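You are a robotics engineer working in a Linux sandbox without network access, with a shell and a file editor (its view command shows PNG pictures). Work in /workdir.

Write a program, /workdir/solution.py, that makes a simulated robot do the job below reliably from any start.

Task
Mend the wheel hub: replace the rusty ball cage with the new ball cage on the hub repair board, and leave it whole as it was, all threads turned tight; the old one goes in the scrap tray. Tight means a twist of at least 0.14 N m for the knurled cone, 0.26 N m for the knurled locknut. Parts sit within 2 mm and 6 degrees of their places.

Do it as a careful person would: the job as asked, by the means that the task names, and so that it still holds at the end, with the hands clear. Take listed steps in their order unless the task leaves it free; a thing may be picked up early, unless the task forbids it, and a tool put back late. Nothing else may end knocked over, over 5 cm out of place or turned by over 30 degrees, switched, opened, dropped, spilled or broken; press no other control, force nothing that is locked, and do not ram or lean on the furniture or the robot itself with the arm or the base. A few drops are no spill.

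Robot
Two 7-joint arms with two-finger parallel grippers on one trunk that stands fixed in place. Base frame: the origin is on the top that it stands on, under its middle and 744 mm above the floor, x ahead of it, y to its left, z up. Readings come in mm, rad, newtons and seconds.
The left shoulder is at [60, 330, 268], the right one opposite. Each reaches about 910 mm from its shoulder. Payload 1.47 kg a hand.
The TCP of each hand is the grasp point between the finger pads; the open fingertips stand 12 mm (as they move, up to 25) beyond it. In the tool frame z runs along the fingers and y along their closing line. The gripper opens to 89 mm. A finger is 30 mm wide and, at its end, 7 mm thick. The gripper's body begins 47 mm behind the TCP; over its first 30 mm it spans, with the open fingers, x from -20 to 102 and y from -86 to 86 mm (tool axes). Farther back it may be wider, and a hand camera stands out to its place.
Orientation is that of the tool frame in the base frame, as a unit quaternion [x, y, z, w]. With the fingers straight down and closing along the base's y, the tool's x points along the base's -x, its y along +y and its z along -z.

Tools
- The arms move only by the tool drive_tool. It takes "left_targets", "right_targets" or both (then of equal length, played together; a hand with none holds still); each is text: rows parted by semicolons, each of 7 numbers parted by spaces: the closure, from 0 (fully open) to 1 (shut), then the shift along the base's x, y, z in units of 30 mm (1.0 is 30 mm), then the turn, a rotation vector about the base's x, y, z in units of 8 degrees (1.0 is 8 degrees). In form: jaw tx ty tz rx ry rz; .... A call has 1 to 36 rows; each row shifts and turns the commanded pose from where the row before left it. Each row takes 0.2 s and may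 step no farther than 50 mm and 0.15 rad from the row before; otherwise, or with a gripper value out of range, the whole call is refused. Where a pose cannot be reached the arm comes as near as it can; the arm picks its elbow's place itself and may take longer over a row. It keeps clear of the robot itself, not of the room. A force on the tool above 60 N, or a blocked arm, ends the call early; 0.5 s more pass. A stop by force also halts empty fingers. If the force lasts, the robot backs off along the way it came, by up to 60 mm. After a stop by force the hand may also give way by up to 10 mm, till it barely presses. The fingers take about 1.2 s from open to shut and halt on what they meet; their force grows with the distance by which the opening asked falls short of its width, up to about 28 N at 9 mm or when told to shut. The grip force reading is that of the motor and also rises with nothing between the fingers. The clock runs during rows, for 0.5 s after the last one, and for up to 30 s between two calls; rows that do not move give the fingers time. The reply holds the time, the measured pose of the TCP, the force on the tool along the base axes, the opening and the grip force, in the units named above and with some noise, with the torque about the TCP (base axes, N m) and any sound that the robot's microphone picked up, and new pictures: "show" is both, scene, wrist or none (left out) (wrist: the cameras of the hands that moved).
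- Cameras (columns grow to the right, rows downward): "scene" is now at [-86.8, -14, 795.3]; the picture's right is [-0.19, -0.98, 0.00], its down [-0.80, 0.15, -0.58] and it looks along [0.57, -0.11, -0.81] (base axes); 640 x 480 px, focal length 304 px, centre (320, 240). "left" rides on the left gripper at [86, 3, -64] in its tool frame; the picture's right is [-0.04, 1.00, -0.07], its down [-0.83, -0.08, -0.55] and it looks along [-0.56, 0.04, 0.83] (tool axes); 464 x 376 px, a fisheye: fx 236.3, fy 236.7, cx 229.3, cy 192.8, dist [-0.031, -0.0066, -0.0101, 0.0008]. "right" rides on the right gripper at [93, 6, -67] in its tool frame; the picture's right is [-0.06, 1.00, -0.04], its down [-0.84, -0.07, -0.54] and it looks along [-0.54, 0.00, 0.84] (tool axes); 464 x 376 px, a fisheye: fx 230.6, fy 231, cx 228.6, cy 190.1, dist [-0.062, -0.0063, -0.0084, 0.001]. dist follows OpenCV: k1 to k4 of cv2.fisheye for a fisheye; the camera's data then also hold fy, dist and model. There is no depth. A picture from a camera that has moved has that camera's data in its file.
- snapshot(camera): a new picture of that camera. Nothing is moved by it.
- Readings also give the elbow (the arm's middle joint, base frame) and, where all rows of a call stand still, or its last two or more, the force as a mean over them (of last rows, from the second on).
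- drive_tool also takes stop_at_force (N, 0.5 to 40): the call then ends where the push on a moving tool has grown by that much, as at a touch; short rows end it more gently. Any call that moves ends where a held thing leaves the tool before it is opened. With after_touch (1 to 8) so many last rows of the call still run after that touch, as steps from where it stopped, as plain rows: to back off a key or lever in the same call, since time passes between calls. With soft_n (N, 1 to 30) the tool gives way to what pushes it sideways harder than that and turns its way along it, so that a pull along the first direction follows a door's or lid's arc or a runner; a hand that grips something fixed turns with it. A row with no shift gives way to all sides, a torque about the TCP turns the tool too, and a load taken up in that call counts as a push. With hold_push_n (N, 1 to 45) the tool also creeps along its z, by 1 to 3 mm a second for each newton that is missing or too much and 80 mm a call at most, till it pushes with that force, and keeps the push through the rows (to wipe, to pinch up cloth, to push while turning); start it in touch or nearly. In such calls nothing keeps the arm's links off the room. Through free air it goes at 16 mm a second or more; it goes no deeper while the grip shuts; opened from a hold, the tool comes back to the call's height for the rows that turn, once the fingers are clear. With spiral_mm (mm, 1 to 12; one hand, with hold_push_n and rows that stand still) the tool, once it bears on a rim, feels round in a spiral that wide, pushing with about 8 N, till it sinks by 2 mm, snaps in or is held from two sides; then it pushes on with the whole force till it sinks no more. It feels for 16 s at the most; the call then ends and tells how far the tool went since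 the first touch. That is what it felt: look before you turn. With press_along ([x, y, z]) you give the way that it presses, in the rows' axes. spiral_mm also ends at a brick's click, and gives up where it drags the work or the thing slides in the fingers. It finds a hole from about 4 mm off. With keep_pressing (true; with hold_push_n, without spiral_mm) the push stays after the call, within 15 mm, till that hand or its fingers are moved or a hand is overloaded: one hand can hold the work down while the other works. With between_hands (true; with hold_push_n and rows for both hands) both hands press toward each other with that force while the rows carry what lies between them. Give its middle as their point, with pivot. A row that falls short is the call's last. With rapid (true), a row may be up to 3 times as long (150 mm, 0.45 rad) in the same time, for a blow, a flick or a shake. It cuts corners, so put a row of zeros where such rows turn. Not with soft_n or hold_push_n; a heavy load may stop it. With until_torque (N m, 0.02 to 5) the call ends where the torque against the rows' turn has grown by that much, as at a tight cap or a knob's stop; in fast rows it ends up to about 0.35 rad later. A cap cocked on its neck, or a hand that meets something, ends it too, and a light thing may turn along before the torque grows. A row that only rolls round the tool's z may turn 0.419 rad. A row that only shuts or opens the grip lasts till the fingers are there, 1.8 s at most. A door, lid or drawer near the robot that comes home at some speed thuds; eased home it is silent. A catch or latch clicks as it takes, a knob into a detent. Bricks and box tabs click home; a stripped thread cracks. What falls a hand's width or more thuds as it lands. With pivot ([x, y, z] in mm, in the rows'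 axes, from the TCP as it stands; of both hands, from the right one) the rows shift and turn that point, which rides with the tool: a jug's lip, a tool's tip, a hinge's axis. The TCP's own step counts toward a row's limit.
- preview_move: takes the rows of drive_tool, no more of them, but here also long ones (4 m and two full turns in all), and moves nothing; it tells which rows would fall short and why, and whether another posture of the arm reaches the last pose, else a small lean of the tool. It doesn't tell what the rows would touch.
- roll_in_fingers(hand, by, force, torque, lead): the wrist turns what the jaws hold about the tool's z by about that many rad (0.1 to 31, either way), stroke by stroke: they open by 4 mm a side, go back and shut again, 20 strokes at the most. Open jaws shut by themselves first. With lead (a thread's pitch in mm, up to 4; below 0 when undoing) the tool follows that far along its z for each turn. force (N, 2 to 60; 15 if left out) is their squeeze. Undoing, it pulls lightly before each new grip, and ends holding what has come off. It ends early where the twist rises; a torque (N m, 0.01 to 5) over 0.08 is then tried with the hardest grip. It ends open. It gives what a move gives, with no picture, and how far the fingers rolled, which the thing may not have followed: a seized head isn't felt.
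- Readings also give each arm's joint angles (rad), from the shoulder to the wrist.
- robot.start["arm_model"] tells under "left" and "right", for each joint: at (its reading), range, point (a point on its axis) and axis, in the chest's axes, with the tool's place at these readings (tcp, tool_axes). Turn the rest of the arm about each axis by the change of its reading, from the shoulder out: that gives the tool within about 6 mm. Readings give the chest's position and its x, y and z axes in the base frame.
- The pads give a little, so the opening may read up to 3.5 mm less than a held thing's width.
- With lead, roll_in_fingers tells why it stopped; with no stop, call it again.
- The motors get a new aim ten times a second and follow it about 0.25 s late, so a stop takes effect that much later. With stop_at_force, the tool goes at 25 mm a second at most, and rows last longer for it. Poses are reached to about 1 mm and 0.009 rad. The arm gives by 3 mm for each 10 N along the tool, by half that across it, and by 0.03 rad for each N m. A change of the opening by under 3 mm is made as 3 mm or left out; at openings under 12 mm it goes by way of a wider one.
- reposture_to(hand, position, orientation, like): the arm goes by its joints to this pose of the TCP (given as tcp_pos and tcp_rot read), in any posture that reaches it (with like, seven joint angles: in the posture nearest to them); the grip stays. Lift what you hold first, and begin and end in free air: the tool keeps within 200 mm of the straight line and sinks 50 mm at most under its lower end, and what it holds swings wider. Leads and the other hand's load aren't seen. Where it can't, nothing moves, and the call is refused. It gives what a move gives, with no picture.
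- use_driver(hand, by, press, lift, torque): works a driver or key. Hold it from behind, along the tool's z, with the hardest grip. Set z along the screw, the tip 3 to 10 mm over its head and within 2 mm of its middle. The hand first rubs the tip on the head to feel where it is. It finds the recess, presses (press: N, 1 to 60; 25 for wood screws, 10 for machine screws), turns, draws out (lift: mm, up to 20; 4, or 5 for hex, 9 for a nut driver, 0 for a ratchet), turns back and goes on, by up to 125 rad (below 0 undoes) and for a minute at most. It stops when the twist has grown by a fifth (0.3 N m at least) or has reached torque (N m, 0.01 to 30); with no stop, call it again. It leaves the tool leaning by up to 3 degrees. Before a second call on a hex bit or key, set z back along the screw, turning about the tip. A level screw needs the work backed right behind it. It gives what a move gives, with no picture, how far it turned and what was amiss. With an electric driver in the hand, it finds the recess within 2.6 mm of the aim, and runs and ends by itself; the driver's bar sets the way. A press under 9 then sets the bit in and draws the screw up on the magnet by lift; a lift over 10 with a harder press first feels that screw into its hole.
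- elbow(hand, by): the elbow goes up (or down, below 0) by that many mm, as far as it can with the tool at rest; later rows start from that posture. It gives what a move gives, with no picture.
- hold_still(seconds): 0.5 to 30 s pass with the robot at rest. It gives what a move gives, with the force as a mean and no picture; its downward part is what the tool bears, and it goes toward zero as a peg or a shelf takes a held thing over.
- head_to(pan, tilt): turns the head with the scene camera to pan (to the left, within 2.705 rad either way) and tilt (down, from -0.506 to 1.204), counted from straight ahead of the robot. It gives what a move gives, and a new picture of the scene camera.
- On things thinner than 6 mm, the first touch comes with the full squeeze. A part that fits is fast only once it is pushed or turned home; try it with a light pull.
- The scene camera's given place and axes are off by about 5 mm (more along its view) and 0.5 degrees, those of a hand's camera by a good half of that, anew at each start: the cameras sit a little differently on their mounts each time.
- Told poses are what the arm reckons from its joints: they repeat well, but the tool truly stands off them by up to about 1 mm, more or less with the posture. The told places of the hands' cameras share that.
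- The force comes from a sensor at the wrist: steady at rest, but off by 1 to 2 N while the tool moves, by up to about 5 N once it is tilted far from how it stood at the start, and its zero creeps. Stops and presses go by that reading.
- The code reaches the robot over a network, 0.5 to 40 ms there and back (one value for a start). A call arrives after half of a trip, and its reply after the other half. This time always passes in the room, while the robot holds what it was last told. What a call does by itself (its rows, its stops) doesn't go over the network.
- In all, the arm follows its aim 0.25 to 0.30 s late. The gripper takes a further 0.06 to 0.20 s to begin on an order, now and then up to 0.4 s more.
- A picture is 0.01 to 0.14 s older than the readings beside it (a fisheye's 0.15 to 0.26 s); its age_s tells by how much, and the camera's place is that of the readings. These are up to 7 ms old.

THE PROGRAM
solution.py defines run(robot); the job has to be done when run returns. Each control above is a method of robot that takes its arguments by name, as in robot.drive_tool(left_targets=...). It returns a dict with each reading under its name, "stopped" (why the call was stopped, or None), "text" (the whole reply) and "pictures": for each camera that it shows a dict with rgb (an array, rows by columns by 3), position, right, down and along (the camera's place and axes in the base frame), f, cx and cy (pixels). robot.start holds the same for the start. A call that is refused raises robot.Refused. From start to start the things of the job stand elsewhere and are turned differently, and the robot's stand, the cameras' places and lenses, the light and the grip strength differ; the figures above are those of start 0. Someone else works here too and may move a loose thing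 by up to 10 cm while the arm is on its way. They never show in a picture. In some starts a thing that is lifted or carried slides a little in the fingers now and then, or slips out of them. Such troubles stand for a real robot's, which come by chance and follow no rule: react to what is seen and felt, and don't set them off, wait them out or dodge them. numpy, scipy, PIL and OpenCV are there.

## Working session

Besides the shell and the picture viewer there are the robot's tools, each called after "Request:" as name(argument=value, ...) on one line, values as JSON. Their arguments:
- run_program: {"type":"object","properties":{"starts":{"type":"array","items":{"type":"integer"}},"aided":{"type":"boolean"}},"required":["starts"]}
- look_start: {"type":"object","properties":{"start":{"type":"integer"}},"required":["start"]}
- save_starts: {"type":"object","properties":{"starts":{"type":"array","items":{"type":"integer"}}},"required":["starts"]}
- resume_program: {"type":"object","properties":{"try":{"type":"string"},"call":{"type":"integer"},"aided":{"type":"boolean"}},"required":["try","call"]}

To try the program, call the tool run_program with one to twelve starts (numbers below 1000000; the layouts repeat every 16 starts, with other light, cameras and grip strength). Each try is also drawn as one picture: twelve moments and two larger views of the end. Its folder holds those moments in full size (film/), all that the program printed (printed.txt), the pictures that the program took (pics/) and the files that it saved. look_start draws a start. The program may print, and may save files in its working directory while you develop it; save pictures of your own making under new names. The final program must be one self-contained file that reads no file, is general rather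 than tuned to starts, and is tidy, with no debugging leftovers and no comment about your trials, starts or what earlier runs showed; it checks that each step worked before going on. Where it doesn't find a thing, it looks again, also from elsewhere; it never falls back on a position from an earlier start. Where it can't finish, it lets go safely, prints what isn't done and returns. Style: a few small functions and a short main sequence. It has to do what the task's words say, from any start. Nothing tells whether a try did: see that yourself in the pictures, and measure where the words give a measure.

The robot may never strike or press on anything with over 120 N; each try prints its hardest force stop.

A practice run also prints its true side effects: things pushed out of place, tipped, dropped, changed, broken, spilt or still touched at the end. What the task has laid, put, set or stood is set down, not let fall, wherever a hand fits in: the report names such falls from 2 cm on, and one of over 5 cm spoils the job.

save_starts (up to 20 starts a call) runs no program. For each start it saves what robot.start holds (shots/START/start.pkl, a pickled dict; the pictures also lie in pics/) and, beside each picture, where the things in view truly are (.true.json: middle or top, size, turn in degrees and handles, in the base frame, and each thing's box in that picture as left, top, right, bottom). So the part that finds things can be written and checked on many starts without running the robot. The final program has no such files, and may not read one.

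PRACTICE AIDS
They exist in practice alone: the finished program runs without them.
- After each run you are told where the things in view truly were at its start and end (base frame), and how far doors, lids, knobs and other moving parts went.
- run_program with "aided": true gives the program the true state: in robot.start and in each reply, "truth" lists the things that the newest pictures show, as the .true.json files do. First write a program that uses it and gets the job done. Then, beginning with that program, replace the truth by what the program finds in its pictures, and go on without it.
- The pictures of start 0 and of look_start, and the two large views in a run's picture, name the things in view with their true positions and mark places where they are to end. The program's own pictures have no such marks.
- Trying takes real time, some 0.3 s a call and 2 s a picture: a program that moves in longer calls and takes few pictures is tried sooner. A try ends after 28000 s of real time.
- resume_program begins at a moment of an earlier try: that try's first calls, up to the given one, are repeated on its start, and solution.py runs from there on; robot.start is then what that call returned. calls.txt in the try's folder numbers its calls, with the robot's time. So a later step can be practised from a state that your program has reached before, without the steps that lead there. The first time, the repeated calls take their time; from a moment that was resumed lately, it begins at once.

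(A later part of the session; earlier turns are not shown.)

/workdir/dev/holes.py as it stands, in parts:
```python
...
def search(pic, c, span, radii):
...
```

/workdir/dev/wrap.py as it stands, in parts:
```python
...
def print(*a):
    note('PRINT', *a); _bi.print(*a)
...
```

Request:
run_program(starts=[144,145,147,148,149,150,151,152,153,154], aided=true)

```text
start 144: the program ran to its end; ended at 1712 s after 1149 calls; force stops 0; side effects: none; picture: runs/033_start144/film.png
truly, at the start (base frame, mm): ball cage middle [547.0, -259.0, 23.0], turned 1.0 degrees; hub shell middle [346.0, -234.0, 98.0], turned -12.0 degrees; ball cage middle [346.0, -234.0, 136.0], turned -12.0 degrees; axle spacer middle [346.0, -234.0, 153.0], turned -12.0 degrees; knurled cone middle [346.0, -234.0, 141.0], turned -12.0 degrees; knurled locknut middle [346.0, -234.0, 163.0], turned 59.0 degrees; overhaul scrap top [547.0, -112.0, 13.0], turned -173.0 degrees; wheel hub leaflet middle [321.0, 121.0, 129.0], turned -10.0 degrees; axle stand middle [346.0, -234.0, 90.0], turned -12.0 degrees; hub repair board middle [401.0, -216.0, 21.0], turned 1.0 degrees
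truly, at the end (base frame, mm): ball cage middle [135.0, -153.0, 0.0], turned 97.0 degrees; hub shell middle [318.0, -132.0, 48.0], turned -12.0 degrees; ball cage middle [317.0, -132.0, 85.0], turned -11.0 degrees; axle spacer middle [476.0, -227.0, 13.0], turned 3.0 degrees; knurled cone middle [485.0, -318.0, 16.0], turned -26.0 degrees; knurled locknut middle [442.0, -289.0, 13.0], turned 44.0 degrees; rusty ball cage middle [547.0, -114.0, 16.0], turned -10.0 degrees; overhaul scrap top [548.0, -114.0, 13.0], turned -173.0 degrees; axle stand middle [347.0, -237.0, 90.0], turned -12.0 degrees; wheel hub leaflet middle [321.0, 121.0, 129.0], turned -10.0 degrees; hub repair board middle [402.0, -218.0, 21.0], turned 2.0 degrees; scrap tray middle [548.0, -114.0, 22.0], turned -173.0 degrees
Trouble: practice drop 19.
Trouble: practice drop 28.
Trouble: practice drop 28.
Trouble: the new cage cannot be picked up where it lies.
Trouble: the new cage cannot be picked up where it lies.
Trouble: the new cage cannot be picked up where it lies.
Trouble: the new cage cannot be picked up where it lies.
Not done: put on the new cage, and the steps after that.

start 145: the program ran to its end; ended at 1447 s after 1024 calls; force stops 0; side effects: none; picture: runs/033_start145/film.png
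truly, at the start (base frame, mm): ball cage middle [508.0, -258.0, 22.0], turned 173.0 degrees; hub shell middle [320.0, -238.0, 86.0], turned -13.0 degrees; ball cage middle [320.0, -238.0, 119.0], turned -13.0 degrees; axle spacer middle [320.0, -238.0, 134.0], turned -13.0 degrees; knurled cone middle [320.0, -238.0, 124.0], turned -13.0 degrees; knurled locknut middle [320.0, -238.0, 142.0], turned -13.0 degrees; overhaul scrap top [495.0, -128.0, 12.0], turned -177.0 degrees; wheel hub leaflet middle [319.0, 87.0, 126.0], turned 4.0 degrees; scrap tray middle [495.0, -128.0, 22.0], turned -177.0 degrees; hub repair board middle [369.0, -217.0, 20.0], turned 1.0 degrees; folded blue t-shirt middle [751.0, -48.0, 47.0]; axle stand middle [320.0, -238.0, 80.0], turned -13.0 degrees; folded blue t-shirt middle [754.0, -54.0, 26.0]; folded blue t-shirt middle [755.0, -45.0, 7.0]
truly, at the end (base frame, mm): ball cage middle [323.0, -244.0, 54.0], turned 174.0 degrees; hub shell middle [323.0, -244.0, 86.0], turned -14.0 degrees; ball cage middle [323.0, -244.0, 119.0], turned -14.0 degrees; axle spacer middle [322.0, -244.0, 134.0], turned 60.0 degrees; knurled cone middle [322.0, -244.0, 124.0], turned 70.0 degrees; knurled locknut middle [322.0, -244.0, 142.0], turned 102.0 degrees; rusty ball cage middle [494.0, -132.0, 16.0], turned 57.0 degrees; overhaul scrap top [496.0, -132.0, 12.0], turned -177.0 degrees; axle stand middle [322.0, -244.0, 80.0], turned -13.0 degrees; wheel hub leaflet middle [319.0, 87.0, 126.0], turned 4.0 degrees; hub repair board middle [370.0, -221.0, 20.0], turned 2.0 degrees; scrap tray middle [496.0, -132.0, 22.0], turned -177.0 degrees
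Trouble: practice drop 24.
The cone took a twist of 0.22 N m.
The locknut took a twist of 0.22 N m.
The hub is together again. Not confirmed: the pads slip on the locknut before 0.26 N m is felt.

start 147: the program ran to its end; ended at 1280 s after 876 calls; force stops 0; side effects: none; picture: runs/033_start147/film.png
truly, at the start (base frame, mm): hub shell middle [331.0, -211.0, 95.0], turned 15.0 degrees; ball cage middle [558.0, -239.0, 25.0], turned 0.0 degrees; knurled cone middle [331.0, -211.0, 135.0], turned 110.0 degrees; knurled locknut middle [331.0, -211.0, 154.0], turned 15.0 degrees; rusty ball cage middle [331.0, -211.0, 129.0], turned 15.0 degrees; overhaul scrap top [533.0, -123.0, 15.0], turned -159.0 degrees; wheel hub leaflet middle [354.0, 101.0, 137.0], turned 7.0 degrees; scrap tray middle [533.0, -123.0, 25.0], turned -159.0 degrees; axle stand middle [331.0, -211.0, 87.0], turned 15.0 degrees; hub repair board middle [416.0, -193.0, 23.0], turned 0.0 degrees
truly, at the end (base frame, mm): hub shell middle [333.0, -217.0, 95.0], turned 16.0 degrees; ball cage middle [333.0, -217.0, 129.0], turned 50.0 degrees; knurled cone middle [333.0, -217.0, 135.0], turned -35.0 degrees; knurled locknut middle [333.0, -217.0, 154.0], turned 66.0 degrees; rusty ball cage middle [520.0, -161.0, 19.0], turned 103.0 degrees; overhaul scrap top [534.0, -126.0, 15.0], turned -159.0 degrees; wheel hub leaflet middle [354.0, 101.0, 137.0], turned 7.0 degrees; axle stand middle [333.0, -217.0, 87.0], turned 16.0 degrees; hub repair board middle [418.0, -196.0, 23.0], turned 0.0 degrees; scrap tray middle [534.0, -126.0, 25.0], turned -159.0 degrees
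Trouble: practice drop 25.
Trouble: practice drop 25.
Trouble: practice drop 25.
The cone took a twist of 0.28 N m.
The locknut took a twist of 0.34 N m.
The hub is together again. Not confirmed: the rusty cage fell into the tray before it was set down.

start 148: the program ran to its end; ended at 1507 s after 979 calls; force stops 0; side effects: none; picture: runs/033_start148/film.png
truly, at the start (base frame, mm): hub shell middle [350.0, -197.0, 95.0], turned -7.0 degrees; ball cage middle [567.0, -210.0, 25.0], turned 4.0 degrees; axle spacer middle [350.0, -197.0, 147.0], turned -7.0 degrees; knurled cone middle [350.0, -197.0, 136.0], turned 116.0 degrees; knurled locknut middle [350.0, -197.0, 157.0], turned 80.0 degrees; rusty ball cage middle [350.0, -197.0, 130.0], turned -7.0 degrees; overhaul scrap top [496.0, -309.0, 15.0], turned 82.0 degrees; scrap tray middle [496.0, -309.0, 24.0], turned 82.0 degrees; wheel hub leaflet middle [355.0, 154.0, 123.0], turned 3.0 degrees; axle stand middle [350.0, -197.0, 87.0], turned -7.0 degrees; hub repair board middle [419.0, -177.0, 23.0], turned 5.0 degrees
truly, at the end (base frame, mm): hub shell middle [350.0, -198.0, 95.0], turned -7.0 degrees; ball cage middle [567.0, -211.0, 25.0], turned 4.0 degrees; axle spacer middle [462.0, -189.0, 20.0], turned 90.0 degrees; knurled cone middle [350.0, -198.0, 136.0], turned 115.0 degrees; knurled locknut middle [461.0, -82.0, 15.0], turned -148.0 degrees; overhaul scrap top [506.0, -205.0, 15.0], turned 90.0 degrees; wheel hub leaflet middle [355.0, 154.0, 123.0], turned 3.0 degrees; axle stand middle [350.0, -198.0, 87.0], turned -7.0 degrees; scrap tray middle [506.0, -205.0, 24.0], turned 90.0 degrees; hub repair board middle [420.0, -177.0, 23.0], turned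 5.0 degrees
Trouble: practice drop 24.
Trouble: practice drop 18.
Trouble: the spacer cannot be picked up where it lies.
Trouble: the spacer cannot be picked up where it lies.
Trouble: the spacer cannot be picked up where it lies.
Trouble: the spacer cannot be picked up where it lies.
Not done: take off the spacer, and the steps after that.

start 149: the program ran to its end; ended at 1433 s after 953 calls; force stops 0; side effects: none; picture: runs/033_start149/film.png
truly, at the start (base frame, mm): ball cage middle [520.0, -218.0, 22.0], turned 6.0 degrees; hub shell middle [335.0, -230.0, 91.0], turned 4.0 degrees; ball cage middle [335.0, -230.0, 125.0], turned 4.0 degrees; axle spacer middle [335.0, -230.0, 142.0], turned 4.0 degrees; knurled cone middle [335.0, -230.0, 131.0], turned 4.0 degrees; knurled locknut middle [335.0, -230.0, 150.0], turned -151.0 degrees; overhaul scrap top [451.0, -136.0, 13.0], turned -142.0 degrees; wheel hub leaflet middle [361.0, 131.0, 137.0], turned -2.0 degrees; scrap tray middle [451.0, -136.0, 22.0], turned -142.0 degrees; hub repair board middle [385.0, -195.0, 20.0], turned 8.0 degrees; axle stand middle [335.0, -230.0, 84.0], turned 4.0 degrees; folded blue t-shirt middle [788.0, 0.0, 48.0]; folded blue t-shirt middle [792.0, -4.0, 28.0]; folded blue t-shirt middle [791.0, 4.0, 8.0]
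truly, at the end (base frame, mm): ball cage middle [339.0, -238.0, 57.0], turned 8.0 degrees; hub shell middle [339.0, -237.0, 91.0], turned 6.0 degrees; ball cage middle [339.0, -238.0, 125.0], turned 5.0 degrees; axle spacer middle [338.0, -238.0, 141.0], turned 69.0 degrees; knurled cone middle [338.0, -238.0, 131.0], turned -100.0 degrees; knurled locknut middle [338.0, -238.0, 149.0], turned 37.0 degrees; rusty ball cage middle [449.0, -142.0, 16.0], turned 77.0 degrees; overhaul scrap top [454.0, -140.0, 13.0], turned -142.0 degrees; wheel hub leaflet middle [361.0, 131.0, 137.0], turned -2.0 degrees; axle stand middle [338.0, -238.0, 84.0], turned 5.0 degrees; hub repair board middle [387.0, -200.0, 20.0], turned 8.0 degrees; scrap tray middle [454.0, -140.0, 22.0], turned -142.0 degrees
Trouble: practice drop 24.
Trouble: practice drop 25.
The cone took a twist of 0.33 N m.
Trouble: practice drop 18.
The locknut took a twist of 0.37 N m.
The hub is together again.

start 150: the program ran to its end; ended at 1868 s after 1271 calls; force stops 0; side effects: none; picture: runs/033_start150/film.png
truly, at the start (base frame, mm): hub shell middle [324.0, -206.0, 86.0], turned 16.0 degrees; ball cage middle [525.0, -240.0, 19.0], turned -4.0 degrees; axle spacer middle [324.0, -206.0, 136.0], turned 16.0 degrees; knurled cone middle [324.0, -206.0, 125.0], turned 16.0 degrees; knurled locknut middle [324.0, -206.0, 145.0], turned 164.0 degrees; rusty ball cage middle [324.0, -206.0, 120.0], turned 16.0 degrees; overhaul scrap top [508.0, -118.0, 10.0], turned -180.0 degrees; wheel hub leaflet middle [403.0, 144.0, 117.0], turned 1.0 degrees; axle stand middle [324.0, -206.0, 79.0], turned 16.0 degrees; hub repair board middle [389.0, -200.0, 17.0],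 turned 1.0 degrees; scrap tray middle [508.0, -118.0, 21.0], turned -180.0 degrees
truly, at the end (base frame, mm): hub shell middle [336.0, -209.0, 86.0], turned 13.0 degrees; ball cage middle [335.0, -209.0, 120.0], turned 85.0 degrees; knurled cone middle [335.0, -209.0, 125.0], turned 98.0 degrees; knurled locknut middle [335.0, -209.0, 144.0], turned -11.0 degrees; rusty ball cage middle [510.0, -120.0, 14.0], turned 158.0 degrees; overhaul scrap top [509.0, -119.0, 10.0], turned -179.0 degrees; wheel hub leaflet middle [403.0, 144.0, 117.0], turned 1.0 degrees; axle stand middle [335.0, -209.0, 79.0], turned 13.0 degrees; hub repair board middle [390.0, -202.0, 17.0], turned 2.0 degrees; scrap tray middle [509.0, -119.0, 21.0], turned -179.0 degrees
Trouble: practice drop 24.
Trouble: practice drop 25.
Trouble: the rusty cage sticks.
Trouble: practice drop 25.
The cone took a twist of 0.29 N m.
The locknut took a twist of 0.33 N m.
The hub is together again.

start 151: the program ran to its end; ended at 1585 s after 1038 calls; force stops 0; side effects: overhaul spacer on the floor; picture: runs/033_start151/film.png
truly, at the start (base frame, mm): ball cage middle [564.0, -197.0, 20.0], turned 5.0 degrees; hub shell middle [351.0, -202.0, 94.0], turned -7.0 degrees; ball cage middle [351.0, -202.0, 130.0], turned -7.0 degrees; axle spacer middle [351.0, -202.0, 147.0], turned -7.0 degrees; knurled cone middle [351.0, -202.0, 136.0], turned -7.0 degrees; knurled locknut middle [351.0, -202.0, 157.0], turned 75.0 degrees; overhaul scrap top [550.0, -111.0, 10.0], turned 34.0 degrees; wheel hub leaflet middle [389.0, 134.0, 119.0], turned 19.0 degrees; scrap tray middle [550.0, -111.0, 21.0], turned 34.0 degrees; hub repair board middle [425.0, -165.0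, 18.0], turned 5.0 degrees; axle stand middle [351.0, -202.0, 86.0], turned -7.0 degrees
truly, at the end (base frame, mm): ball cage middle [377.0, -204.0, 57.0], turned 5.0 degrees; hub shell middle [377.0, -204.0, 94.0], turned -8.0 degrees; ball cage middle [377.0, -204.0, 130.0], turned -9.0 degrees; axle spacer middle [869.0, -857.0, -741.0], turned 148.0 degrees; knurled cone middle [377.0, -205.0, 136.0], turned 87.0 degrees; knurled locknut middle [481.0, -228.0, 10.0], turned 59.0 degrees; rusty ball cage middle [574.0, -113.0, 14.0], turned 59.0 degrees; overhaul scrap top [575.0, -113.0, 10.0], turned 34.0 degrees; axle stand middle [377.0, -205.0, 86.0], turned -7.0 degrees; wheel hub leaflet middle [389.0, 134.0, 119.0], turned 19.0 degrees; hub repair board middle [451.0, -166.0, 18.0], turned 4.0 degrees; scrap tray middle [575.0, -113.0, 21.0], turned 34.0 degrees
The cone took a twist of 0.34 N m.
Trouble: practice drop 19.
Trouble: the fingers do not get hold of the spacer.
Trouble: the spacer sticks.
While letting go: the spacer sticks.
Trouble: the spacer cannot be picked up where it lies.
Trouble: the spacer cannot be picked up where it lies.
Not done: put on the spacer, and the steps after that.

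start 152: the program ran to its end; ended at 2229 s after 1458 calls; force stops 0; side effects: overhaul cone on the floor; picture: runs/033_start152/film.png
truly, at the start (base frame, mm): ball cage middle [507.0, -309.0, 22.0], turned -5.0 degrees; hub shell middle [323.0, -254.0, 97.0], turned 1.0 degrees; ball cage middle [323.0, -254.0, 134.0], turned 1.0 degrees; axle spacer middle [323.0, -254.0, 152.0], turned 1.0 degrees; knurled cone middle [323.0, -254.0, 140.0], turned 1.0 degrees; knurled locknut middle [323.0, -254.0, 160.0], turned 1.0 degrees; overhaul scrap top [513.0, -226.0, 13.0], turned -178.0 degrees; wheel hub leaflet middle [408.0, 77.0, 129.0], turned -5.0 degrees; axle stand middle [323.0, -254.0, 90.0], turned 1.0 degrees
truly, at the end (base frame, mm): ball cage middle [318.0, -260.0, 61.0], turned 38.0 degrees; hub shell middle [318.0, -260.0, 97.0], turned 45.0 degrees; ball cage middle [318.0, -260.0, 134.0], turned 38.0 degrees; axle spacer middle [455.0, -315.0, 13.0], turned 2.0 degrees; knurled cone middle [980.0, -2923.0, -730.0], turned -69.0 degrees; knurled locknut middle [409.0, -327.0, 13.0], turned 76.0 degrees; rusty ball cage middle [412.0, -238.0, 25.0], turned 89.0 degrees; overhaul scrap top [379.0, -246.0, 47.0], turned -165.0 degrees; scrap tray middle [385.0, -244.0, 55.0], turned -165.0 degrees; axle stand middle [319.0, -260.0, 90.0], turned 2.0 degrees; hub repair board middle [374.0, -257.0, 20.0], turned -5.0 degrees; wheel hub leaflet middle [415.0, 97.0, 129.0], turned -9.0 degrees; bicycle bell middle [253.0, 428.0, 43.0], turned 43.0 degrees
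Trouble: practice drop 27.
Trouble: the fingers do not get hold of the cone.
Trouble: practice drop 26.
Trouble: the cone cannot be picked up where it lies.
Trouble: the cone cannot be picked up where it lies.
Not done: put on the cone, and the steps after that.

start 153: the program ran to its end; ended at 2041 s after 1416 calls; force stops 0; side effects: none; picture: runs/033_start153/film.png
truly, at the start (base frame, mm): ball cage middle [539.0, -189.0, 22.0], turned 7.0 degrees; hub shell middle [342.0, -173.0, 93.0], turned 9.0 degrees; ball cage middle [342.0, -173.0, 128.0], turned 9.0 degrees; axle spacer middle [342.0, -173.0, 145.0], turned 9.0 degrees; knurled cone middle [342.0, -173.0, 134.0], turned 9.0 degrees; knurled locknut middle [342.0, -173.0, 153.0], turned 9.0 degrees; overhaul scrap top [522.0, -84.0, 13.0], turned 121.0 degrees; wheel hub leaflet middle [316.0, 143.0, 121.0], turned 20.0 degrees; axle stand middle [342.0, -173.0, 86.0], turned 9.0 degrees; scrap tray middle [522.0, -84.0, 23.0], turned 121.0 degrees; hub repair board middle [403.0, -162.0, 20.0], turned 7.0 degrees
truly, at the end (base frame, mm): ball cage middle [348.0, -186.0, 58.0], turned 7.0 degrees; hub shell middle [348.0, -186.0, 93.0], turned 12.0 degrees; ball cage middle [348.0, -186.0, 128.0], turned 12.0 degrees; knurled cone middle [348.0, -186.0, 134.0], turned -168.0 degrees; knurled locknut middle [348.0, -186.0, 153.0], turned -40.0 degrees; rusty ball cage middle [523.0, -88.0, 17.0], turned 78.0 degrees; overhaul scrap top [525.0, -87.0, 13.0], turned 122.0 degrees; wheel hub leaflet middle [316.0, 143.0, 121.0], turned 20.0 degrees; axle stand middle [348.0, -186.0, 86.0], turned 10.0 degrees; hub repair board middle [405.0, -166.0, 20.0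], turned 7.0 degrees; scrap tray middle [525.0, -87.0, 23.0], turned 122.0 degrees
Trouble: practice drop 25.
Trouble: practice drop 25.
The cone took a twist of 0.24 N m.
Trouble: practice drop 24.
The locknut took a twist of 0.25 N m.
The hub is together again. Not confirmed: the pads slip on the locknut before 0.26 N m is felt.

start 154: the program ran to its end; ended at 1556 s after 1081 calls; force stops 0; side effects: none; picture: runs/033_start154/film.png
truly, at the start (base frame, mm): ball cage middle [565.0, -239.0, 15.0], turned -9.0 degrees; hub shell middle [332.0, -214.0, 80.0], turned -4.0 degrees; ball cage middle [332.0, -214.0, 112.0], turned -4.0 degrees; axle spacer middle [332.0, -214.0, 128.0], turned -4.0 degrees; knurled cone middle [332.0, -214.0, 117.0], turned -4.0 degrees; knurled locknut middle [332.0, -214.0, 136.0], turned 146.0 degrees; overhaul scrap top [555.0, -306.0, 6.0], turned -8.0 degrees; wheel hub leaflet middle [311.0, 60.0, 114.0], turned -3.0 degrees; axle stand middle [332.0, -214.0, 73.0], turned -4.0 degrees; hub repair board middle [427.0, -195.0, 13.0], turned 0.0 degrees; scrap tray middle [555.0, -306.0, 15.0], turned -8.0 degrees
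truly, at the end (base frame, mm): ball cage middle [485.0, -139.0, 5.0], turned 14.0 degrees; hub shell middle [304.0, -112.0, 36.0], turned -4.0 degrees; ball cage middle [304.0, -112.0, 68.0], turned -4.0 degrees; axle spacer middle [493.0, -224.0, 6.0], turned -3.0 degrees; knurled cone middle [437.0, -189.0, 8.0], turned -17.0 degrees; knurled locknut middle [446.0, -237.0, 6.0], turned -146.0 degrees; rusty ball cage middle [549.0, -311.0, 9.0], turned 61.0 degrees; overhaul scrap top [549.0, -314.0, 6.0], turned -11.0 degrees; axle stand middle [333.0, -217.0, 73.0], turned -3.0 degrees; scrap tray middle [549.0, -314.0, 15.0], turned -11.0 degrees; wheel hub leaflet middle [311.0, 60.0, 114.0], turned -3.0 degrees; hub repair board middle [428.0, -197.0, 13.0], turned 0.0 degrees
Trouble: practice drop 22.
Trouble: the locknut cannot be picked up where it lies.
Trouble: practice drop 24.
Trouble: the fingers do not get hold of the new cage.
Trouble: the fingers do not get hold of the new cage.
Trouble: the fingers do not get hold of the new cage.
Trouble: the fingers do not get hold of the new cage.
Not done: put on the new cage, and the steps after that.
```

```bash
cd /workdir && cat dev/lg.sh && cat dev/wrap.py && ls runs/033_start154 && for s in 154 148; do echo == $s; grep -hE "DROP|STRAY|PRINT|LIES|ROOMY|PEG" runs/033_start$s/*.log runs/033_start$s/log* 2>/dev/null | cut -c1-170 | uniq | head -60; done
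```

```text
#!/bin/bash
# lg.sh run from to [true-filter]
awk -v a=$2 -v b=$3 '/^[0-9]/{n=$1} n>=a && n<=b' /workdir/runs/$1/log.txt | grep -v "PIC" | awk -v f="${4:-XXX}" '!/TRUE/ || $0~f' | sed -E 's/ [a-z_>]*>([a-z_]+>[a-z_]+) / \1 /; s/  +/ /g; s/ R([-0-9]+)[^ ]*/ R\1/' | sed -E "s/ T-?[0-9.]+ g/ g/; s/ [0-9]+s / /; s/ saf=[0-9.]+//; s/TRUE (knurled |axle )?//; s/ yaw [-0-9.]+//" | cut -c1-${5:-170}


# ---- practice logging ----
import warnings as _w; _w.simplefilter('ignore')
import pickle as _pk, traceback as _tb, builtins as _bi
np.set_printoptions(suppress=True, precision=2, linewidth=250)
_inner = run
_log = open('log.txt', 'w')
_state = {'n': 0, 'seen': set(), 'last': {}, 'k': 0}
def note(*a):
    _bi.print('#', *a, file=_log, flush=True)
def print(*a):
    note('PRINT', *a); _bi.print(*a)
class _Spy:
    def __init__(s, r): s._r = r; s.start = r.start; s.Refused = r.Refused
    def __getattr__(s, name):
        f = getattr(s._r, name)
        def g(**kw):
            fr = [x.name for x in _tb.extract_stack()[:-1] if x.filename.endswith('solution.py') or x.filename == _tb.extract_stack()[-1].filename]
            who = '>'.join(x for x in fr if x not in ('run', 'play', 'go', 'attempt', 'stay', '<listcomp>', '<module>'))[-44:]
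            try: r = f(**kw)
            except s._r.Refused as e:
                note('REFUSED', who, name, str(e)[:200]); raise
            _state['n'] += 1; n = _state['n']
            opts = {k: (round(v, 2) if isinstance(v, float) else v) for k, v in kw.items() if not k.endswith('targets') and k not in ('hand', 'position', 'orientation', 'like', 'camera')}
            if 'time' in r and not who.endswith('view'):
                _state['last'] = {k: v for k, v in r.items() if k not in ('pictures', 'truth', 'text')}
                h = 'left' if 'left_targets' in kw or kw.get('hand') == 'left' else 'right'
                e = (Rot.from_quat(r[h + '_tcp_rot']) * Rot.from_quat([0, 1, 0, 0])).as_euler('ZYX', degrees=True)
                ex = [l for l in r['text'].split('\n') if not l.startswith(('left', 'right', 'chest', 'head', 'time', 'stops so', 'hardest press'))]
                ex = ' | '.join(ex).replace('the force on the tool changed by as much as was asked; the commanded pose now lies on the row\'s line, as far along as the tool got', 'TOUCH').replace('stopped: stopped in ', '').replace(' (right hand)', '').replace('stopped in ', '')
                fm = lambda v: ','.join('%g' % x for x in v)
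                _bi.print(n, '%.0fs' % r['time'], who, *([name] if name != 'drive_tool' else []), *(['LEFT'] if h == 'left' else []), fm(r[h + '_tcp_pos']), 'R' + fm(np.round(e, 1)), 'F' + fm(r[h + '_contact_force']), 'T%g' % r[h + '_torque'][2], 'g%g/%g' % (r[h + '_finger_gap'], r[h + '_grip_force']), ' '.join('%s=%s' % kv for kv in opts.items()).replace('stop_at_force', 'saf'), ex, file=_log, flush=True)
            for cam, p in (r.get('pictures') or {}).items():
                q = dict(p); q['rgb'] = cv2.imencode('.png', p['rgb'])[1]
                _pk.dump({'pic': q, 'state': _state['last'], 'truth': r.get('truth'), 'who': who}, open('p%03d_%s.pkl' % (n, cam), 'wb'))
                _bi.print(n, 'PIC', cam, who, file=_log, flush=True)
            for t in r.get('truth') or []:
                if any(w in t['name'] for w in ('cage', 'shell', 'knurled', 'axle', 'tray')) and 'centre' in t:
                    key = (t['name'], tuple(t['centre']), t.get('yaw'), t.get('tilt'))
                    if key not in _state['seen']:
                        _state['seen'].add(key); _bi.print('    TRUE', t['name'], *['%g' % v for v in t['centre']], 'yaw', t.get('yaw'), 'tilt', t.get('tilt'), file=_log, flush=True)
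            if r.get('truth'): _state['truth'] = r['truth']
            return r
        return g
def run(robot):
    try: _inner(_Spy(robot))
    except Exception:
        note(_tb.format_exc()); print(_tb.format_exc()[-120:])
calls.txt
film
film.png
log.txt
p006_scene.pkl
p009_right.pkl
p012_right.pkl
p016_right.pkl
p023_right.pkl
p030_right.pkl
p033_right.pkl
p036_right.pkl
p039_right.pkl
p042_right.pkl
p045_right.pkl
p048_right.pkl
p051_right.pkl
p054_right.pkl
p057_right.pkl
p1006_right.pkl
p1009_right.pkl
p1012_right.pkl
p1015_right.pkl
p1018_right.pkl
p1021_right.pkl
p1024_right.pkl
p1027_right.pkl
p1055_right.pkl
p128_right.pkl
p146_right.pkl
p150_right.pkl
p170_right.pkl
p173_right.pkl
p176_right.pkl
p179_right.pkl
p182_right.pkl
p185_right.pkl
p188_right.pkl
p191_right.pkl
p194_right.pkl
p304_right.pkl
p308_right.pkl
p328_right.pkl
p331_right.pkl
p334_right.pkl
p337_right.pkl
p340_right.pkl
p343_right.pkl
p346_right.pkl
p349_right.pkl
p352_right.pkl
p370_right.pkl
p373_right.pkl
p376_right.pkl
p379_right.pkl
p382_right.pkl
p385_right.pkl
p388_right.pkl
p430_right.pkl
p512_right.pkl
p528_right.pkl
p557_right.pkl
p568_right.pkl
p595_right.pkl
p613_right.pkl
p651_right.pkl
p655_right.pkl
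p670_right.pkl
p673_right.pkl
p676_right.pkl
p679_right.pkl
p682_right.pkl
p685_right.pkl
p688_right.pkl
p691_right.pkl
p709_right.pkl
p712_right.pkl
p715_right.pkl
p718_right.pkl
p721_right.pkl
p724_right.pkl
p727_right.pkl
p755_right.pkl
p787_right.pkl
p791_right.pkl
p806_right.pkl
p809_right.pkl
p812_right.pkl
p815_right.pkl
p818_right.pkl
p821_right.pkl
p824_right.pkl
p827_right.pkl
p855_right.pkl
p887_right.pkl
p891_right.pkl
p906_right.pkl
p909_right.pkl
p912_right.pkl
p915_right.pkl
p918_right.pkl
p921_right.pkl
p924_right.pkl
p927_right.pkl
p955_right.pkl
p987_right.pkl
p991_right.pkl
pics
printed.txt
solution.py
== 154
# DROP attempt>take_off>park>hover [ 419.91 -241.06  166.32] 22.4
# PRINT Trouble: practice drop 22.
# STRAY 0.68 [ 420.19 -240.53    0.  ] 6
# ROOMY [-37. -22.   0.] 60.200024
# PRINT Trouble: the locknut cannot be picked up where it lies.
# STRAY 0.58 [ 400.73 -295.92    0.  ] -6
# ROOMY [-37. -21.   0.] 60.200024
# STRAY 0.66 [ 445.73 -235.92    0.  ] 6
# ROOMY [-37. -21.   0.] 62.116287
# LIES 270 22.0
# LIES 180 22.0
# PEG 16.400049399802402
# DROP attempt>put_on>bring>rise [ 562.59 -235.95  151.65] 24.0
# PRINT Trouble: practice drop 24.
# STRAY 0.72 [ 553.1  -189.16    0.  ] -6
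# ROOMY [ 3. 83.  0.] 60.119385
# STRAY 0.72 [ 485.1  -135.16    0.  ] 6
# ROOMY [ 2. 82.  0.] 60.200024
# LIES 270 24.0
# LIES 180 24.0
# PEG 6.400049399506003
# PRINT Trouble: the fingers do not get hold of the new cage.
# STRAY 0.72 [ 486.98 -138.27    0.  ] 6
# ROOMY [ 2. 81.  0.] 60.200024
# LIES 270 24.0
# LIES 180 24.0
# PEG 6.599950600098808
# PRINT Trouble: the fingers do not get hold of the new cage.
# STRAY 0.72 [ 484.79 -139.12    0.  ] 6
# ROOMY [ 2. 81.  0.] 60.200024
# LIES 270 24.0
# LIES 180 24.0
# PEG 6.599950600098808
# PRINT Trouble: the fingers do not get hold of the new cage.
# STRAY 0.72 [ 482.75 -137.05    0.  ] -6
# ROOMY [ 1. 82.  0.] 60.200024
# LIES 270 24.0
# LIES 180 24.0
# PEG 6.700197598616807
# PRINT Trouble: the fingers do not get hold of the new cage.
# PRINT Not done: put on the new cage, and the steps after that.
== 148
# DROP attempt>take_off>lift>rise [ 326.32 -177.97  179.44] 24.4
# PRINT Trouble: practice drop 24.
# STRAY 0.5 [320.71  47.74   0.  ] -6
# ROOMY [-37. 107.   0.] 60.0
# STRAY 0.81 [461.71 -82.26   0.  ] 6
# ROOMY [-37. 107.   0.] 60.0
# LIES 270 24.0
# LIES 180 24.0
# DROP attempt>take_off>park>hover [ 423.25 -196.56  185.03] 18.0
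# PRINT Trouble: practice drop 18.
# STRAY 0.45 [ 446.54 -289.5     0.  ] 6
# ROOMY [-37.  10.   0.] 60.787598
# STRAY 0.4 [ 410.54 -340.5     0.  ] -6
# ROOMY [ 25. 120.   0.] 53.0
# PRINT Trouble: the spacer cannot be picked up where it lies.
# STRAY 0.42 [ 415.35 -344.21    0.  ] -6
# ROOMY [ 25. 120.   0.] 53.0
# PRINT Trouble: the spacer cannot be picked up where it lies.
# STRAY 0.41 [ 415.6 -344.5    0. ] -6
# ROOMY [ 25. 120.   0.] 53.0
# PRINT Trouble: the spacer cannot be picked up where it lies.
# STRAY 0.41 [ 413.11 -343.09    0.  ] -6
# ROOMY [ 27. 120.   0.] 52.984497
# PRINT Trouble: the spacer cannot be picked up where it lies.
# PRINT Not done: take off the spacer, and the steps after that.
```

```bash
cd /workdir && dev/lg.sh 033_start154 745 785 "ball cage" 150
```

```text
745 centre>pinch 333.2,-217,157 R-90 F0.4,0,0.2 g37.2/0.1 
746 pinch>jaws 332.7,-217,156.9 R-90 F-2.2,-0.1,0.9 g8.8/28.6 
747 pinch>jaws 333.7,-217.3,156.8 R-90 F0.4,-0.1,0.1 g35.6/0 
748 pinch>roll 333.2,-217.3,156.6 R179 F0.8,0.1,0.3 g35.6/0.1 
749 centre>pinch 332.8,-217.2,157.1 R-179 F0.7,0.2,-0.1 g35.6/0.1 
750 pinch>jaws 332.8,-216.6,156.9 R-179 F0.4,2.5,0.1 g8.8/27.6 
# AXLE [ 332.4 -216.47 0. ] [-0.7 0.69 0. ] [ 2.41 1.01 -2.12 2.67 0.84 1.3 -0.32] [0.4 0.5 0.4]
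751 centre>jaws 332.7,-217.4,156.6 R-179 F0.3,0,0 g30.4/0 
752 put_on>rise>_move2>move 333.5,-217.7,187 R-179 F0.4,0.1,0 g30.4/0.1 
753 find>look>look_down>picture_over>_move2>move 478.4,-198.6,191.1 R-90 F0.5,0.1,0.5 g30.4/0.1 
754 picture_over>picture 478.5,-198.7,191 R-90 F0.1,0,0.2 g30.4/0 
# LOOK 24 0.99 [ 484.59 -133.45 0. ]
756 bring>fetch_new_cage>touch>hover>_move2>move 484,-133.8,192.2 R-180 F0.3,0.6,-0.1 g0/23.3 
757 bring>fetch_new_cage>touch>hover>_move2>move 483.9,-133.7,63.2 R-179 F0.5,0.3,0.2 g0/22.6 
758 touch>feel 484.4,-133.3,32.4 R-179 F0.3,0.2,0.8 g0/23.2 row 18: TOUCH
# PEG 6.400049399506003
759 ut_on>bring>fetch_new_cage>hover>_move2>move 484.4,-133.4,32.4 R-179 F0.4,0.4,0.4 g0/22.8 
760 ut_on>bring>fetch_new_cage>hover>_move2>move 484.2,-133.8,64.5 R-179 F0.5,0,0.1 g0/23.1 
761 bring>fetch_new_cage>fetch>hover>_move2>move 484.2,-134.1,64.5 R-106 F0.9,0.1,0.1 g36.8/0.2 
762 bring>fetch_new_cage>fetch>hover>_move2>move 484.4,-133.5,63.2 R-106 F0.3,0.1,0.3 g36.8/0.1 
763 fetch>feel 484.2,-133.4,26.3 R-106 F0.2,0.1,0.4 g36.8/0.4 row 8: TOUCH
764 pinch>jaws 484.2,-133.4,26.4 R-106 F0.6,0.2,0.4 g36.8/0.2 
765 pinch>roll 484.2,-133.4,26.4 R-106 F0.6,0.3,0.4 g36.8/0.2 
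766 fetch>pinch 485.2,-133.7,26.2 R-106 F0.5,0.2,0 g36.8/0 
767 pinch>jaws 484.6,-133.4,27.1 R-106 F-0.6,0.6,1.9 g24.4/28.3 
 ball cage 485 -134 5 tilt 0
768 pinch>jaws 485,-133.6,26.4 R-106 F1.2,-0.5,1.3 g36.8/0 
769 pinch>roll 485.1,-133.2,26.7 R163 F0.5,0.3,0.4 g36.8/0 
770 fetch>pinch 485.1,-133.4,26.8 R163 F0.4,0.1,-0.1 g36.8/0 
771 pinch>jaws 485.2,-133.5,27.1 R163 F0.5,0.4,1.4 g24.4/27.8 
 ball cage 485 -133 5 tilt 0
772 fetch_new_cage>jaws 484.2,-133.1,26.3 R163 F0.4,0.9,1.4 g35.6/0 
773 put_on>bring>fetch_new_cage>_move2>move 484,-133.1,56 R163 F0.3,0.1,0 g36/0.1 
774 put_on>bring>fetch_new_cage>_move2>move 488.1,-123.1,49.9 R-109 F0.2,0.1,0.2 g36/0 
775 bring>fetch_new_cage 488.5,-123.4,30.3 R-110 F0.3,0.2,0.5 g36/0.1 row 9: TOUCH
776 fetch_new_cage>jaws 489.8,-121.8,33.6 R-109 F0.3,0.1,0.6 g0/22.8 row 1: the held thing left the tool; the commanded pose is now the measured one
 ball cage 486 -136 5 tilt 0
777 check_grip>jaws 489.8,-121.8,33.6 R-109 F0.3,0.2,-0.2 g32/0 
 ball cage 488 -136 5 tilt 0
# PRINT Trouble: the fingers do not get hold of the new cage.
778 let_go>jaws 489.8,-121.8,33.6 R-109 F0.3,0.2,-0.3 g40/0 
779 let_go>rest>_move2>move 489.6,-121.5,278.1 R-109 F0.3,0.1,-0.3 g40/0.1 
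780 let_go>rest>_move2>move 402.9,-320.1,337.7 R-109 F0.5,0.3,-0.1 g40/0.1 
781 rest>reposture reposture_to 399.9,-329.7,339.7 R180 F0.4,0.2,0.2 g40/0.2 
782 rest>_move2>move 399.7,-329.8,339.8 R-179 F0.4,0,0.3 g40/0 
783 rest>_move2>move 399.8,-329.8,339.8 R-179 F0.5,0,0.3 g40/0.1 
784 rest>reposture reposture_to 399.8,-329.8,339.8 R-179 F0.4,0,0.1 g40/0 
785 find>look>look_down>picture_over>_move2>move 327,-280.5,190.6 R-89 F0.3,0.1,0.5 g40/0.1 
```

```bash
cd /workdir && for s in 144 151 152; do echo == $s; grep -hE "DROP|STRAY|PRINT|LIES|ROOMY|PEG" runs/033_start$s/log.txt | cut -c1-120 | uniq | head -50; done
```

```text
== 144
# DROP attempt>take_off>park>hover [ 484.42 -315.15   48.43] 19.4
# PRINT Trouble: practice drop 19.
# STRAY 0.65 [ 478.19 -313.13    0.  ] 6
# ROOMY [-19.   9.   0.] 60.737988
# STRAY 0.79 [ 476.19 -226.13    0.  ] 6
# ROOMY [-20.  11.   0.] 60.522488
# LIES 270 19.4
# LIES 180 19.4
# DROP run>attempt>scrap>hover [ 417.02 -204.36  209.95] 27.7
# PRINT Trouble: practice drop 28.
# STRAY 0.75 [ 430.69 -194.02    0.  ] 6
# ROOMY [-37.  59.   0.] 40.968994
# STRAY 0.77 [ 465.69 -174.02    0.  ] 6
# ROOMY [-37.  59.   0.] 40.968994
# LIES 270 28.1
# LIES 180 28.1
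# PEG 17.59995060098799
# DROP put_on>bring>slide_on>hover [ 326.72 -232.85  190.66] 28.1
# PRINT Trouble: practice drop 28.
# STRAY 0.24 [ 264.63 -241.25    0.  ] -6
# ROOMY [-37.  59.   0.] 40.968994
# PRINT Trouble: the new cage cannot be picked up where it lies.
# STRAY 0.2 [ 218.66 -244.07    0.  ] 27
# ROOMY [-37.  60.   0.] 41.15969
# PRINT Trouble: the new cage cannot be picked up where it lies.
# STRAY 0.23 [ 262.76 -241.27    0.  ] -6
# ROOMY [-37.  59.   0.] 40.362793
# PRINT Trouble: the new cage cannot be picked up where it lies.
# STRAY 0.24 [ 264.66 -241.47    0.  ] -6
# ROOMY [-37.  60.   0.] 40.94419
# PRINT Trouble: the new cage cannot be picked up where it lies.
# PRINT Not done: put on the new cage, and the steps after that.
== 151
# PEG 16.699357808348488
# PRINT The cone took a twist of 0.34 N m.
# DROP put_on>bring>slide_on>hover [ 361.4  -224.05  190.66] 18.9
# PRINT Trouble: practice drop 19.
# STRAY 0.0 [ 152.81 -506.27    0.  ] -6
# PRINT Trouble: the fingers do not get hold of the spacer.
# STRAY 0.61 [ 590.28 -198.61    0.  ] 6
# ROOMY [-37.  34.   0.] 45.94109
# PRINT Trouble: the spacer sticks.
# PRINT While letting go: the spacer sticks.
# STRAY 0.6 [ 680.48 -276.72    0.  ] -6
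# ROOMY [ 8. -9.  0.] 42.95349
# PRINT Trouble: the spacer cannot be picked up where it lies.
# STRAY 0.61 [ 680.85 -275.89    0.  ] -6
# ROOMY [-37.  34.   0.] 45.93799
# PRINT Trouble: the spacer cannot be picked up where it lies.
# PRINT Not done: put on the spacer, and the steps after that.
== 152
# PEG 16.899950600098805
# DROP put_on>bring>slide_on>hover [ 298.77 -231.48  199.93] 26.9
# PRINT Trouble: practice drop 27.
# STRAY 0.62 [266.04  -8.79   0.  ] -6
# ROOMY [-37. 101.   0.] 33.0
# STRAY 0.72 [ 436.04 -155.79    0.  ] 6
# ROOMY [-37. 101.   0.] 33.0
# LIES 270 28.0
# STRAY 0.68 [ 438.04 -183.79    0.  ] 6
# ROOMY [-37. 100.   0.] 33.384495
# STRAY 0.67 [ 438.04 -167.79    0.  ] 6
# ROOMY [-37. 101.   0.] 32.984497
# LIES 270 14.7
# STRAY 0.57 [ 435.04 -192.79    0.  ] 6
# ROOMY [-37.  97.   0.] 37.0
# STRAY 0.72 [ 439.04 -160.79    0.  ] 6
# ROOMY [-37.  96.   0.] 37.778294
# LIES 270 25.9
# LIES 180 25.9
# PRINT Trouble: the fingers do not get hold of the cone.
# STRAY 0.75 [ 349.21 -140.36    0.  ] 6
# ROOMY [-37.  96.   0.] 38.0
# STRAY 0.77 [ 438.21 -162.36    0.  ] 6
# ROOMY [-37.  96.   0.] 38.0
# LIES 270 25.9
# LIES 180 25.9
# DROP put_on>bring>slide_on>hover [ 304.47 -253.86  202.04] 26.4
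# PRINT Trouble: practice drop 26.
# STRAY 0.47 [ 459.49 -204.9     0.  ] 27
# ROOMY [-37.  95.   0.] 38.35969
# PRINT Trouble: the cone cannot be picked up where it lies.
# STRAY 0.5 [ 586.69 -205.79    0.  ] 27
# ROOMY [-37.   1.   0.] 50.331787
# STRAY 0.3 [216.69  -9.79   0.  ] 6
# ROOMY [13. 70.  0.] 60.0
# PRINT Trouble: the cone cannot be picked up where it lies.
# PRINT Not done: put on the cone, and the steps after that.
```

```bash
cd /workdir && cat dev/tight.py; grep -h "TIGHT" runs/033_start*/log.txt; grep -l "PEG [0-9]\." runs/*/log.txt | while read f; do echo $f $(grep -h RUST $f | cut -c1-12) $(grep -c "hold of the new" $f); done
```

```text
import sys,re
for r in sys.argv[1:]:
    out='';on=False;last={}
    for l in open(f'/workdir/runs/{r}/log.txt'):
        if l[0].isdigit():
            if on: out+='%s/%s) '%(last.get('cone'),last.get('locknut')); on=False
            w=l.split()
            if 'tighten>roll' in l or 'run_down>roll' in l and 'torque against' in l:
                T=re.search(r' T(\S+)',l).group(1)
                out+=('\n  @%s RD'%w[0] if 'run_down' in l else '')+'(%s%s '%(T,'!' if 'row ' in l else ''); on=True
        m=re.match(r' +TRUE knurled (\w+).*yaw (\S+)',l)
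        if m: last[m.group(1)]=m.group(2).split('.')[0]
    print(r,out)
# TIGHT cone 0.22 49 7.0
# TIGHT locknut 0.22 215 30.1
# TIGHT cone 0.28 10 1.7
# TIGHT locknut 0.34 34 7.6
# TIGHT cone 0.33 9 1.6
# TIGHT locknut 0.37 10 2.4
# TIGHT cone 0.29 11 1.9
# TIGHT locknut 0.33 37 8.1
# TIGHT cone 0.34 7 1.3
# TIGHT cone 0.24 13 2.2
# TIGHT locknut 0.25 137 24.1
runs/033_start150/log.txt # RUST 0.773 0
runs/033_start154/log.txt # RUST 0.283 4
```

```bash
cd /workdir && cat > dev/tight2.py <<'E'
import sys,re
import numpy as np
for r in sys.argv[1:]:
    rows=[];last={}
    for l in open(f'/workdir/runs/{r}/log.txt'):
        m=re.match(r' +TRUE knurled (\w+).*yaw (\S+)',l)
        if m:
            last[m.group(1)]=m.group(2)
            if rows: rows[-1][1]=dict(last)
        if l[0].isdigit() and 'twists>roll' in l:
            rows.append([float(re.search(r' T(\S+)',l).group(1)),dict(last)])
        if l.startswith('# TIGHT'):
            p=l.split()[2]
            idx=sorted(set(list(range(min(8,len(rows))))+list(np.linspace(0,len(rows)-1,12).astype(int))))
            print(r,p,' '.join('%d:%g/%s'%(i,rows[i][0],rows[i][1].get(p)) for i in idx)); rows=[]
E
python3 dev/tight2.py 033_start145 033_start153 033_start147 033_start149 033_start150; ls runs | grep -E "^029"; cat runs/029_start33/printed.txt | head
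```

```text
033_start145 cone 0:0.08/87.0 1:0.09/85.0 2:0.12/83.0 3:0.15/81.0 4:0.16/79.0 5:0.17/78.0 6:0.2/77.0 7:0.22/75.0 8:0.2/75.0 12:0.13/73.0 16:0.07/73.0 20:0.19/73.0 25:0.17/72.0 29:0.19/72.0 33:0.09/72.0 37:0.14/72.0 41:0.09/72.0 46:0.26/72.0
033_start145 locknut 0:0.14/123.0 1:0.15/121.0 2:0.13/119.0 3:0.11/119.0 4:0.1/119.0 5:0.12/119.0 6:0.13/119.0 7:0.09/118.0 19:0.11/112.0 38:0.14/111.0 57:0.14/110.0 77:0.14/109.0 96:0.17/108.0 115:0.14/107.0 134:0.16/106.0 154:0.15/105.0 173:0.13/104.0 192:0.13/103.0 212:0.18/102.0
033_start153 cone 0:0.12/-154.0 1:0.14/-156.0 2:0.15/-158.0 3:0.14/-161.0 4:0.22/-163.0 5:0.24/-165.0 6:0.28/-166.0 7:0.21/-167.0 8:0.24/-168.0 9:0.25/-168.0 10:0.19/-168.0
033_start153 locknut 0:0.09/-21.0 1:0.11/-23.0 2:0.17/-25.0 3:0.18/-26.0 4:0.21/-27.0 5:0.2/-29.0 6:0.23/-30.0 7:0.21/-30.0 12:0.19/-31.0 24:0.22/-33.0 36:0.21/-34.0 48:0.14/-34.0 60:0.16/-35.0 73:0.19/-36.0 85:0.15/-37.0 97:0.16/-38.0 109:0.23/-39.0 121:0.17/-39.0 134:0.14/-40.0
033_start147 cone 0:0.12/-21.0 1:0.13/-24.0 2:0.18/-26.0 3:0.21/-29.0 4:0.21/-31.0 5:0.24/-32.0 6:0.28/-33.0 7:0.31/-35.0
033_start147 locknut 0:0.12/83.0 1:0.19/80.0 2:0.17/78.0 3:0.26/76.0 4:0.22/75.0 5:0.21/75.0 6:0.23/75.0 7:0.29/73.0 8:0.28/72.0 11:0.34/69.0 14:0.19/68.0 16:0.21/68.0 19:0.2/68.0 22:0.23/67.0 25:0.23/67.0 28:0.31/67.0 31:0.34/66.0
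033_start149 cone 0:0.12/-86.0 1:0.17/-88.0 2:0.18/-91.0 3:0.21/-93.0 4:0.24/-96.0 5:0.33/-98.0 6:0.33/-100.0
033_start149 locknut 0:0.17/54.0 1:0.23/51.0 2:0.27/49.0 3:0.27/47.0 4:0.34/44.0 5:0.35/42.0 6:0.37/40.0 7:0.41/37.0
033_start150 cone 0:0.15/109.0 1:0.17/106.0 2:0.16/105.0 3:0.18/105.0 4:0.2/104.0 5:0.2/102.0 6:0.23/102.0 7:0.29/100.0 8:0.3/98.0
033_start150 locknut 0:0.13/8.0 1:0.16/6.0 2:0.19/3.0 3:0.22/1.0 4:0.26/-2.0 5:0.32/-4.0 6:0.3/-6.0 7:0.25/-6.0 9:0.19/-6.0 12:0.16/-6.0 15:0.27/-7.0 18:0.21/-7.0 21:0.25/-8.0 24:0.33/-9.0 27:0.28/-10.0 30:0.19/-11.0 34:0.27/-11.0
029_start19
029_start2
029_start33
029_start34
029_start39
029_start44
```

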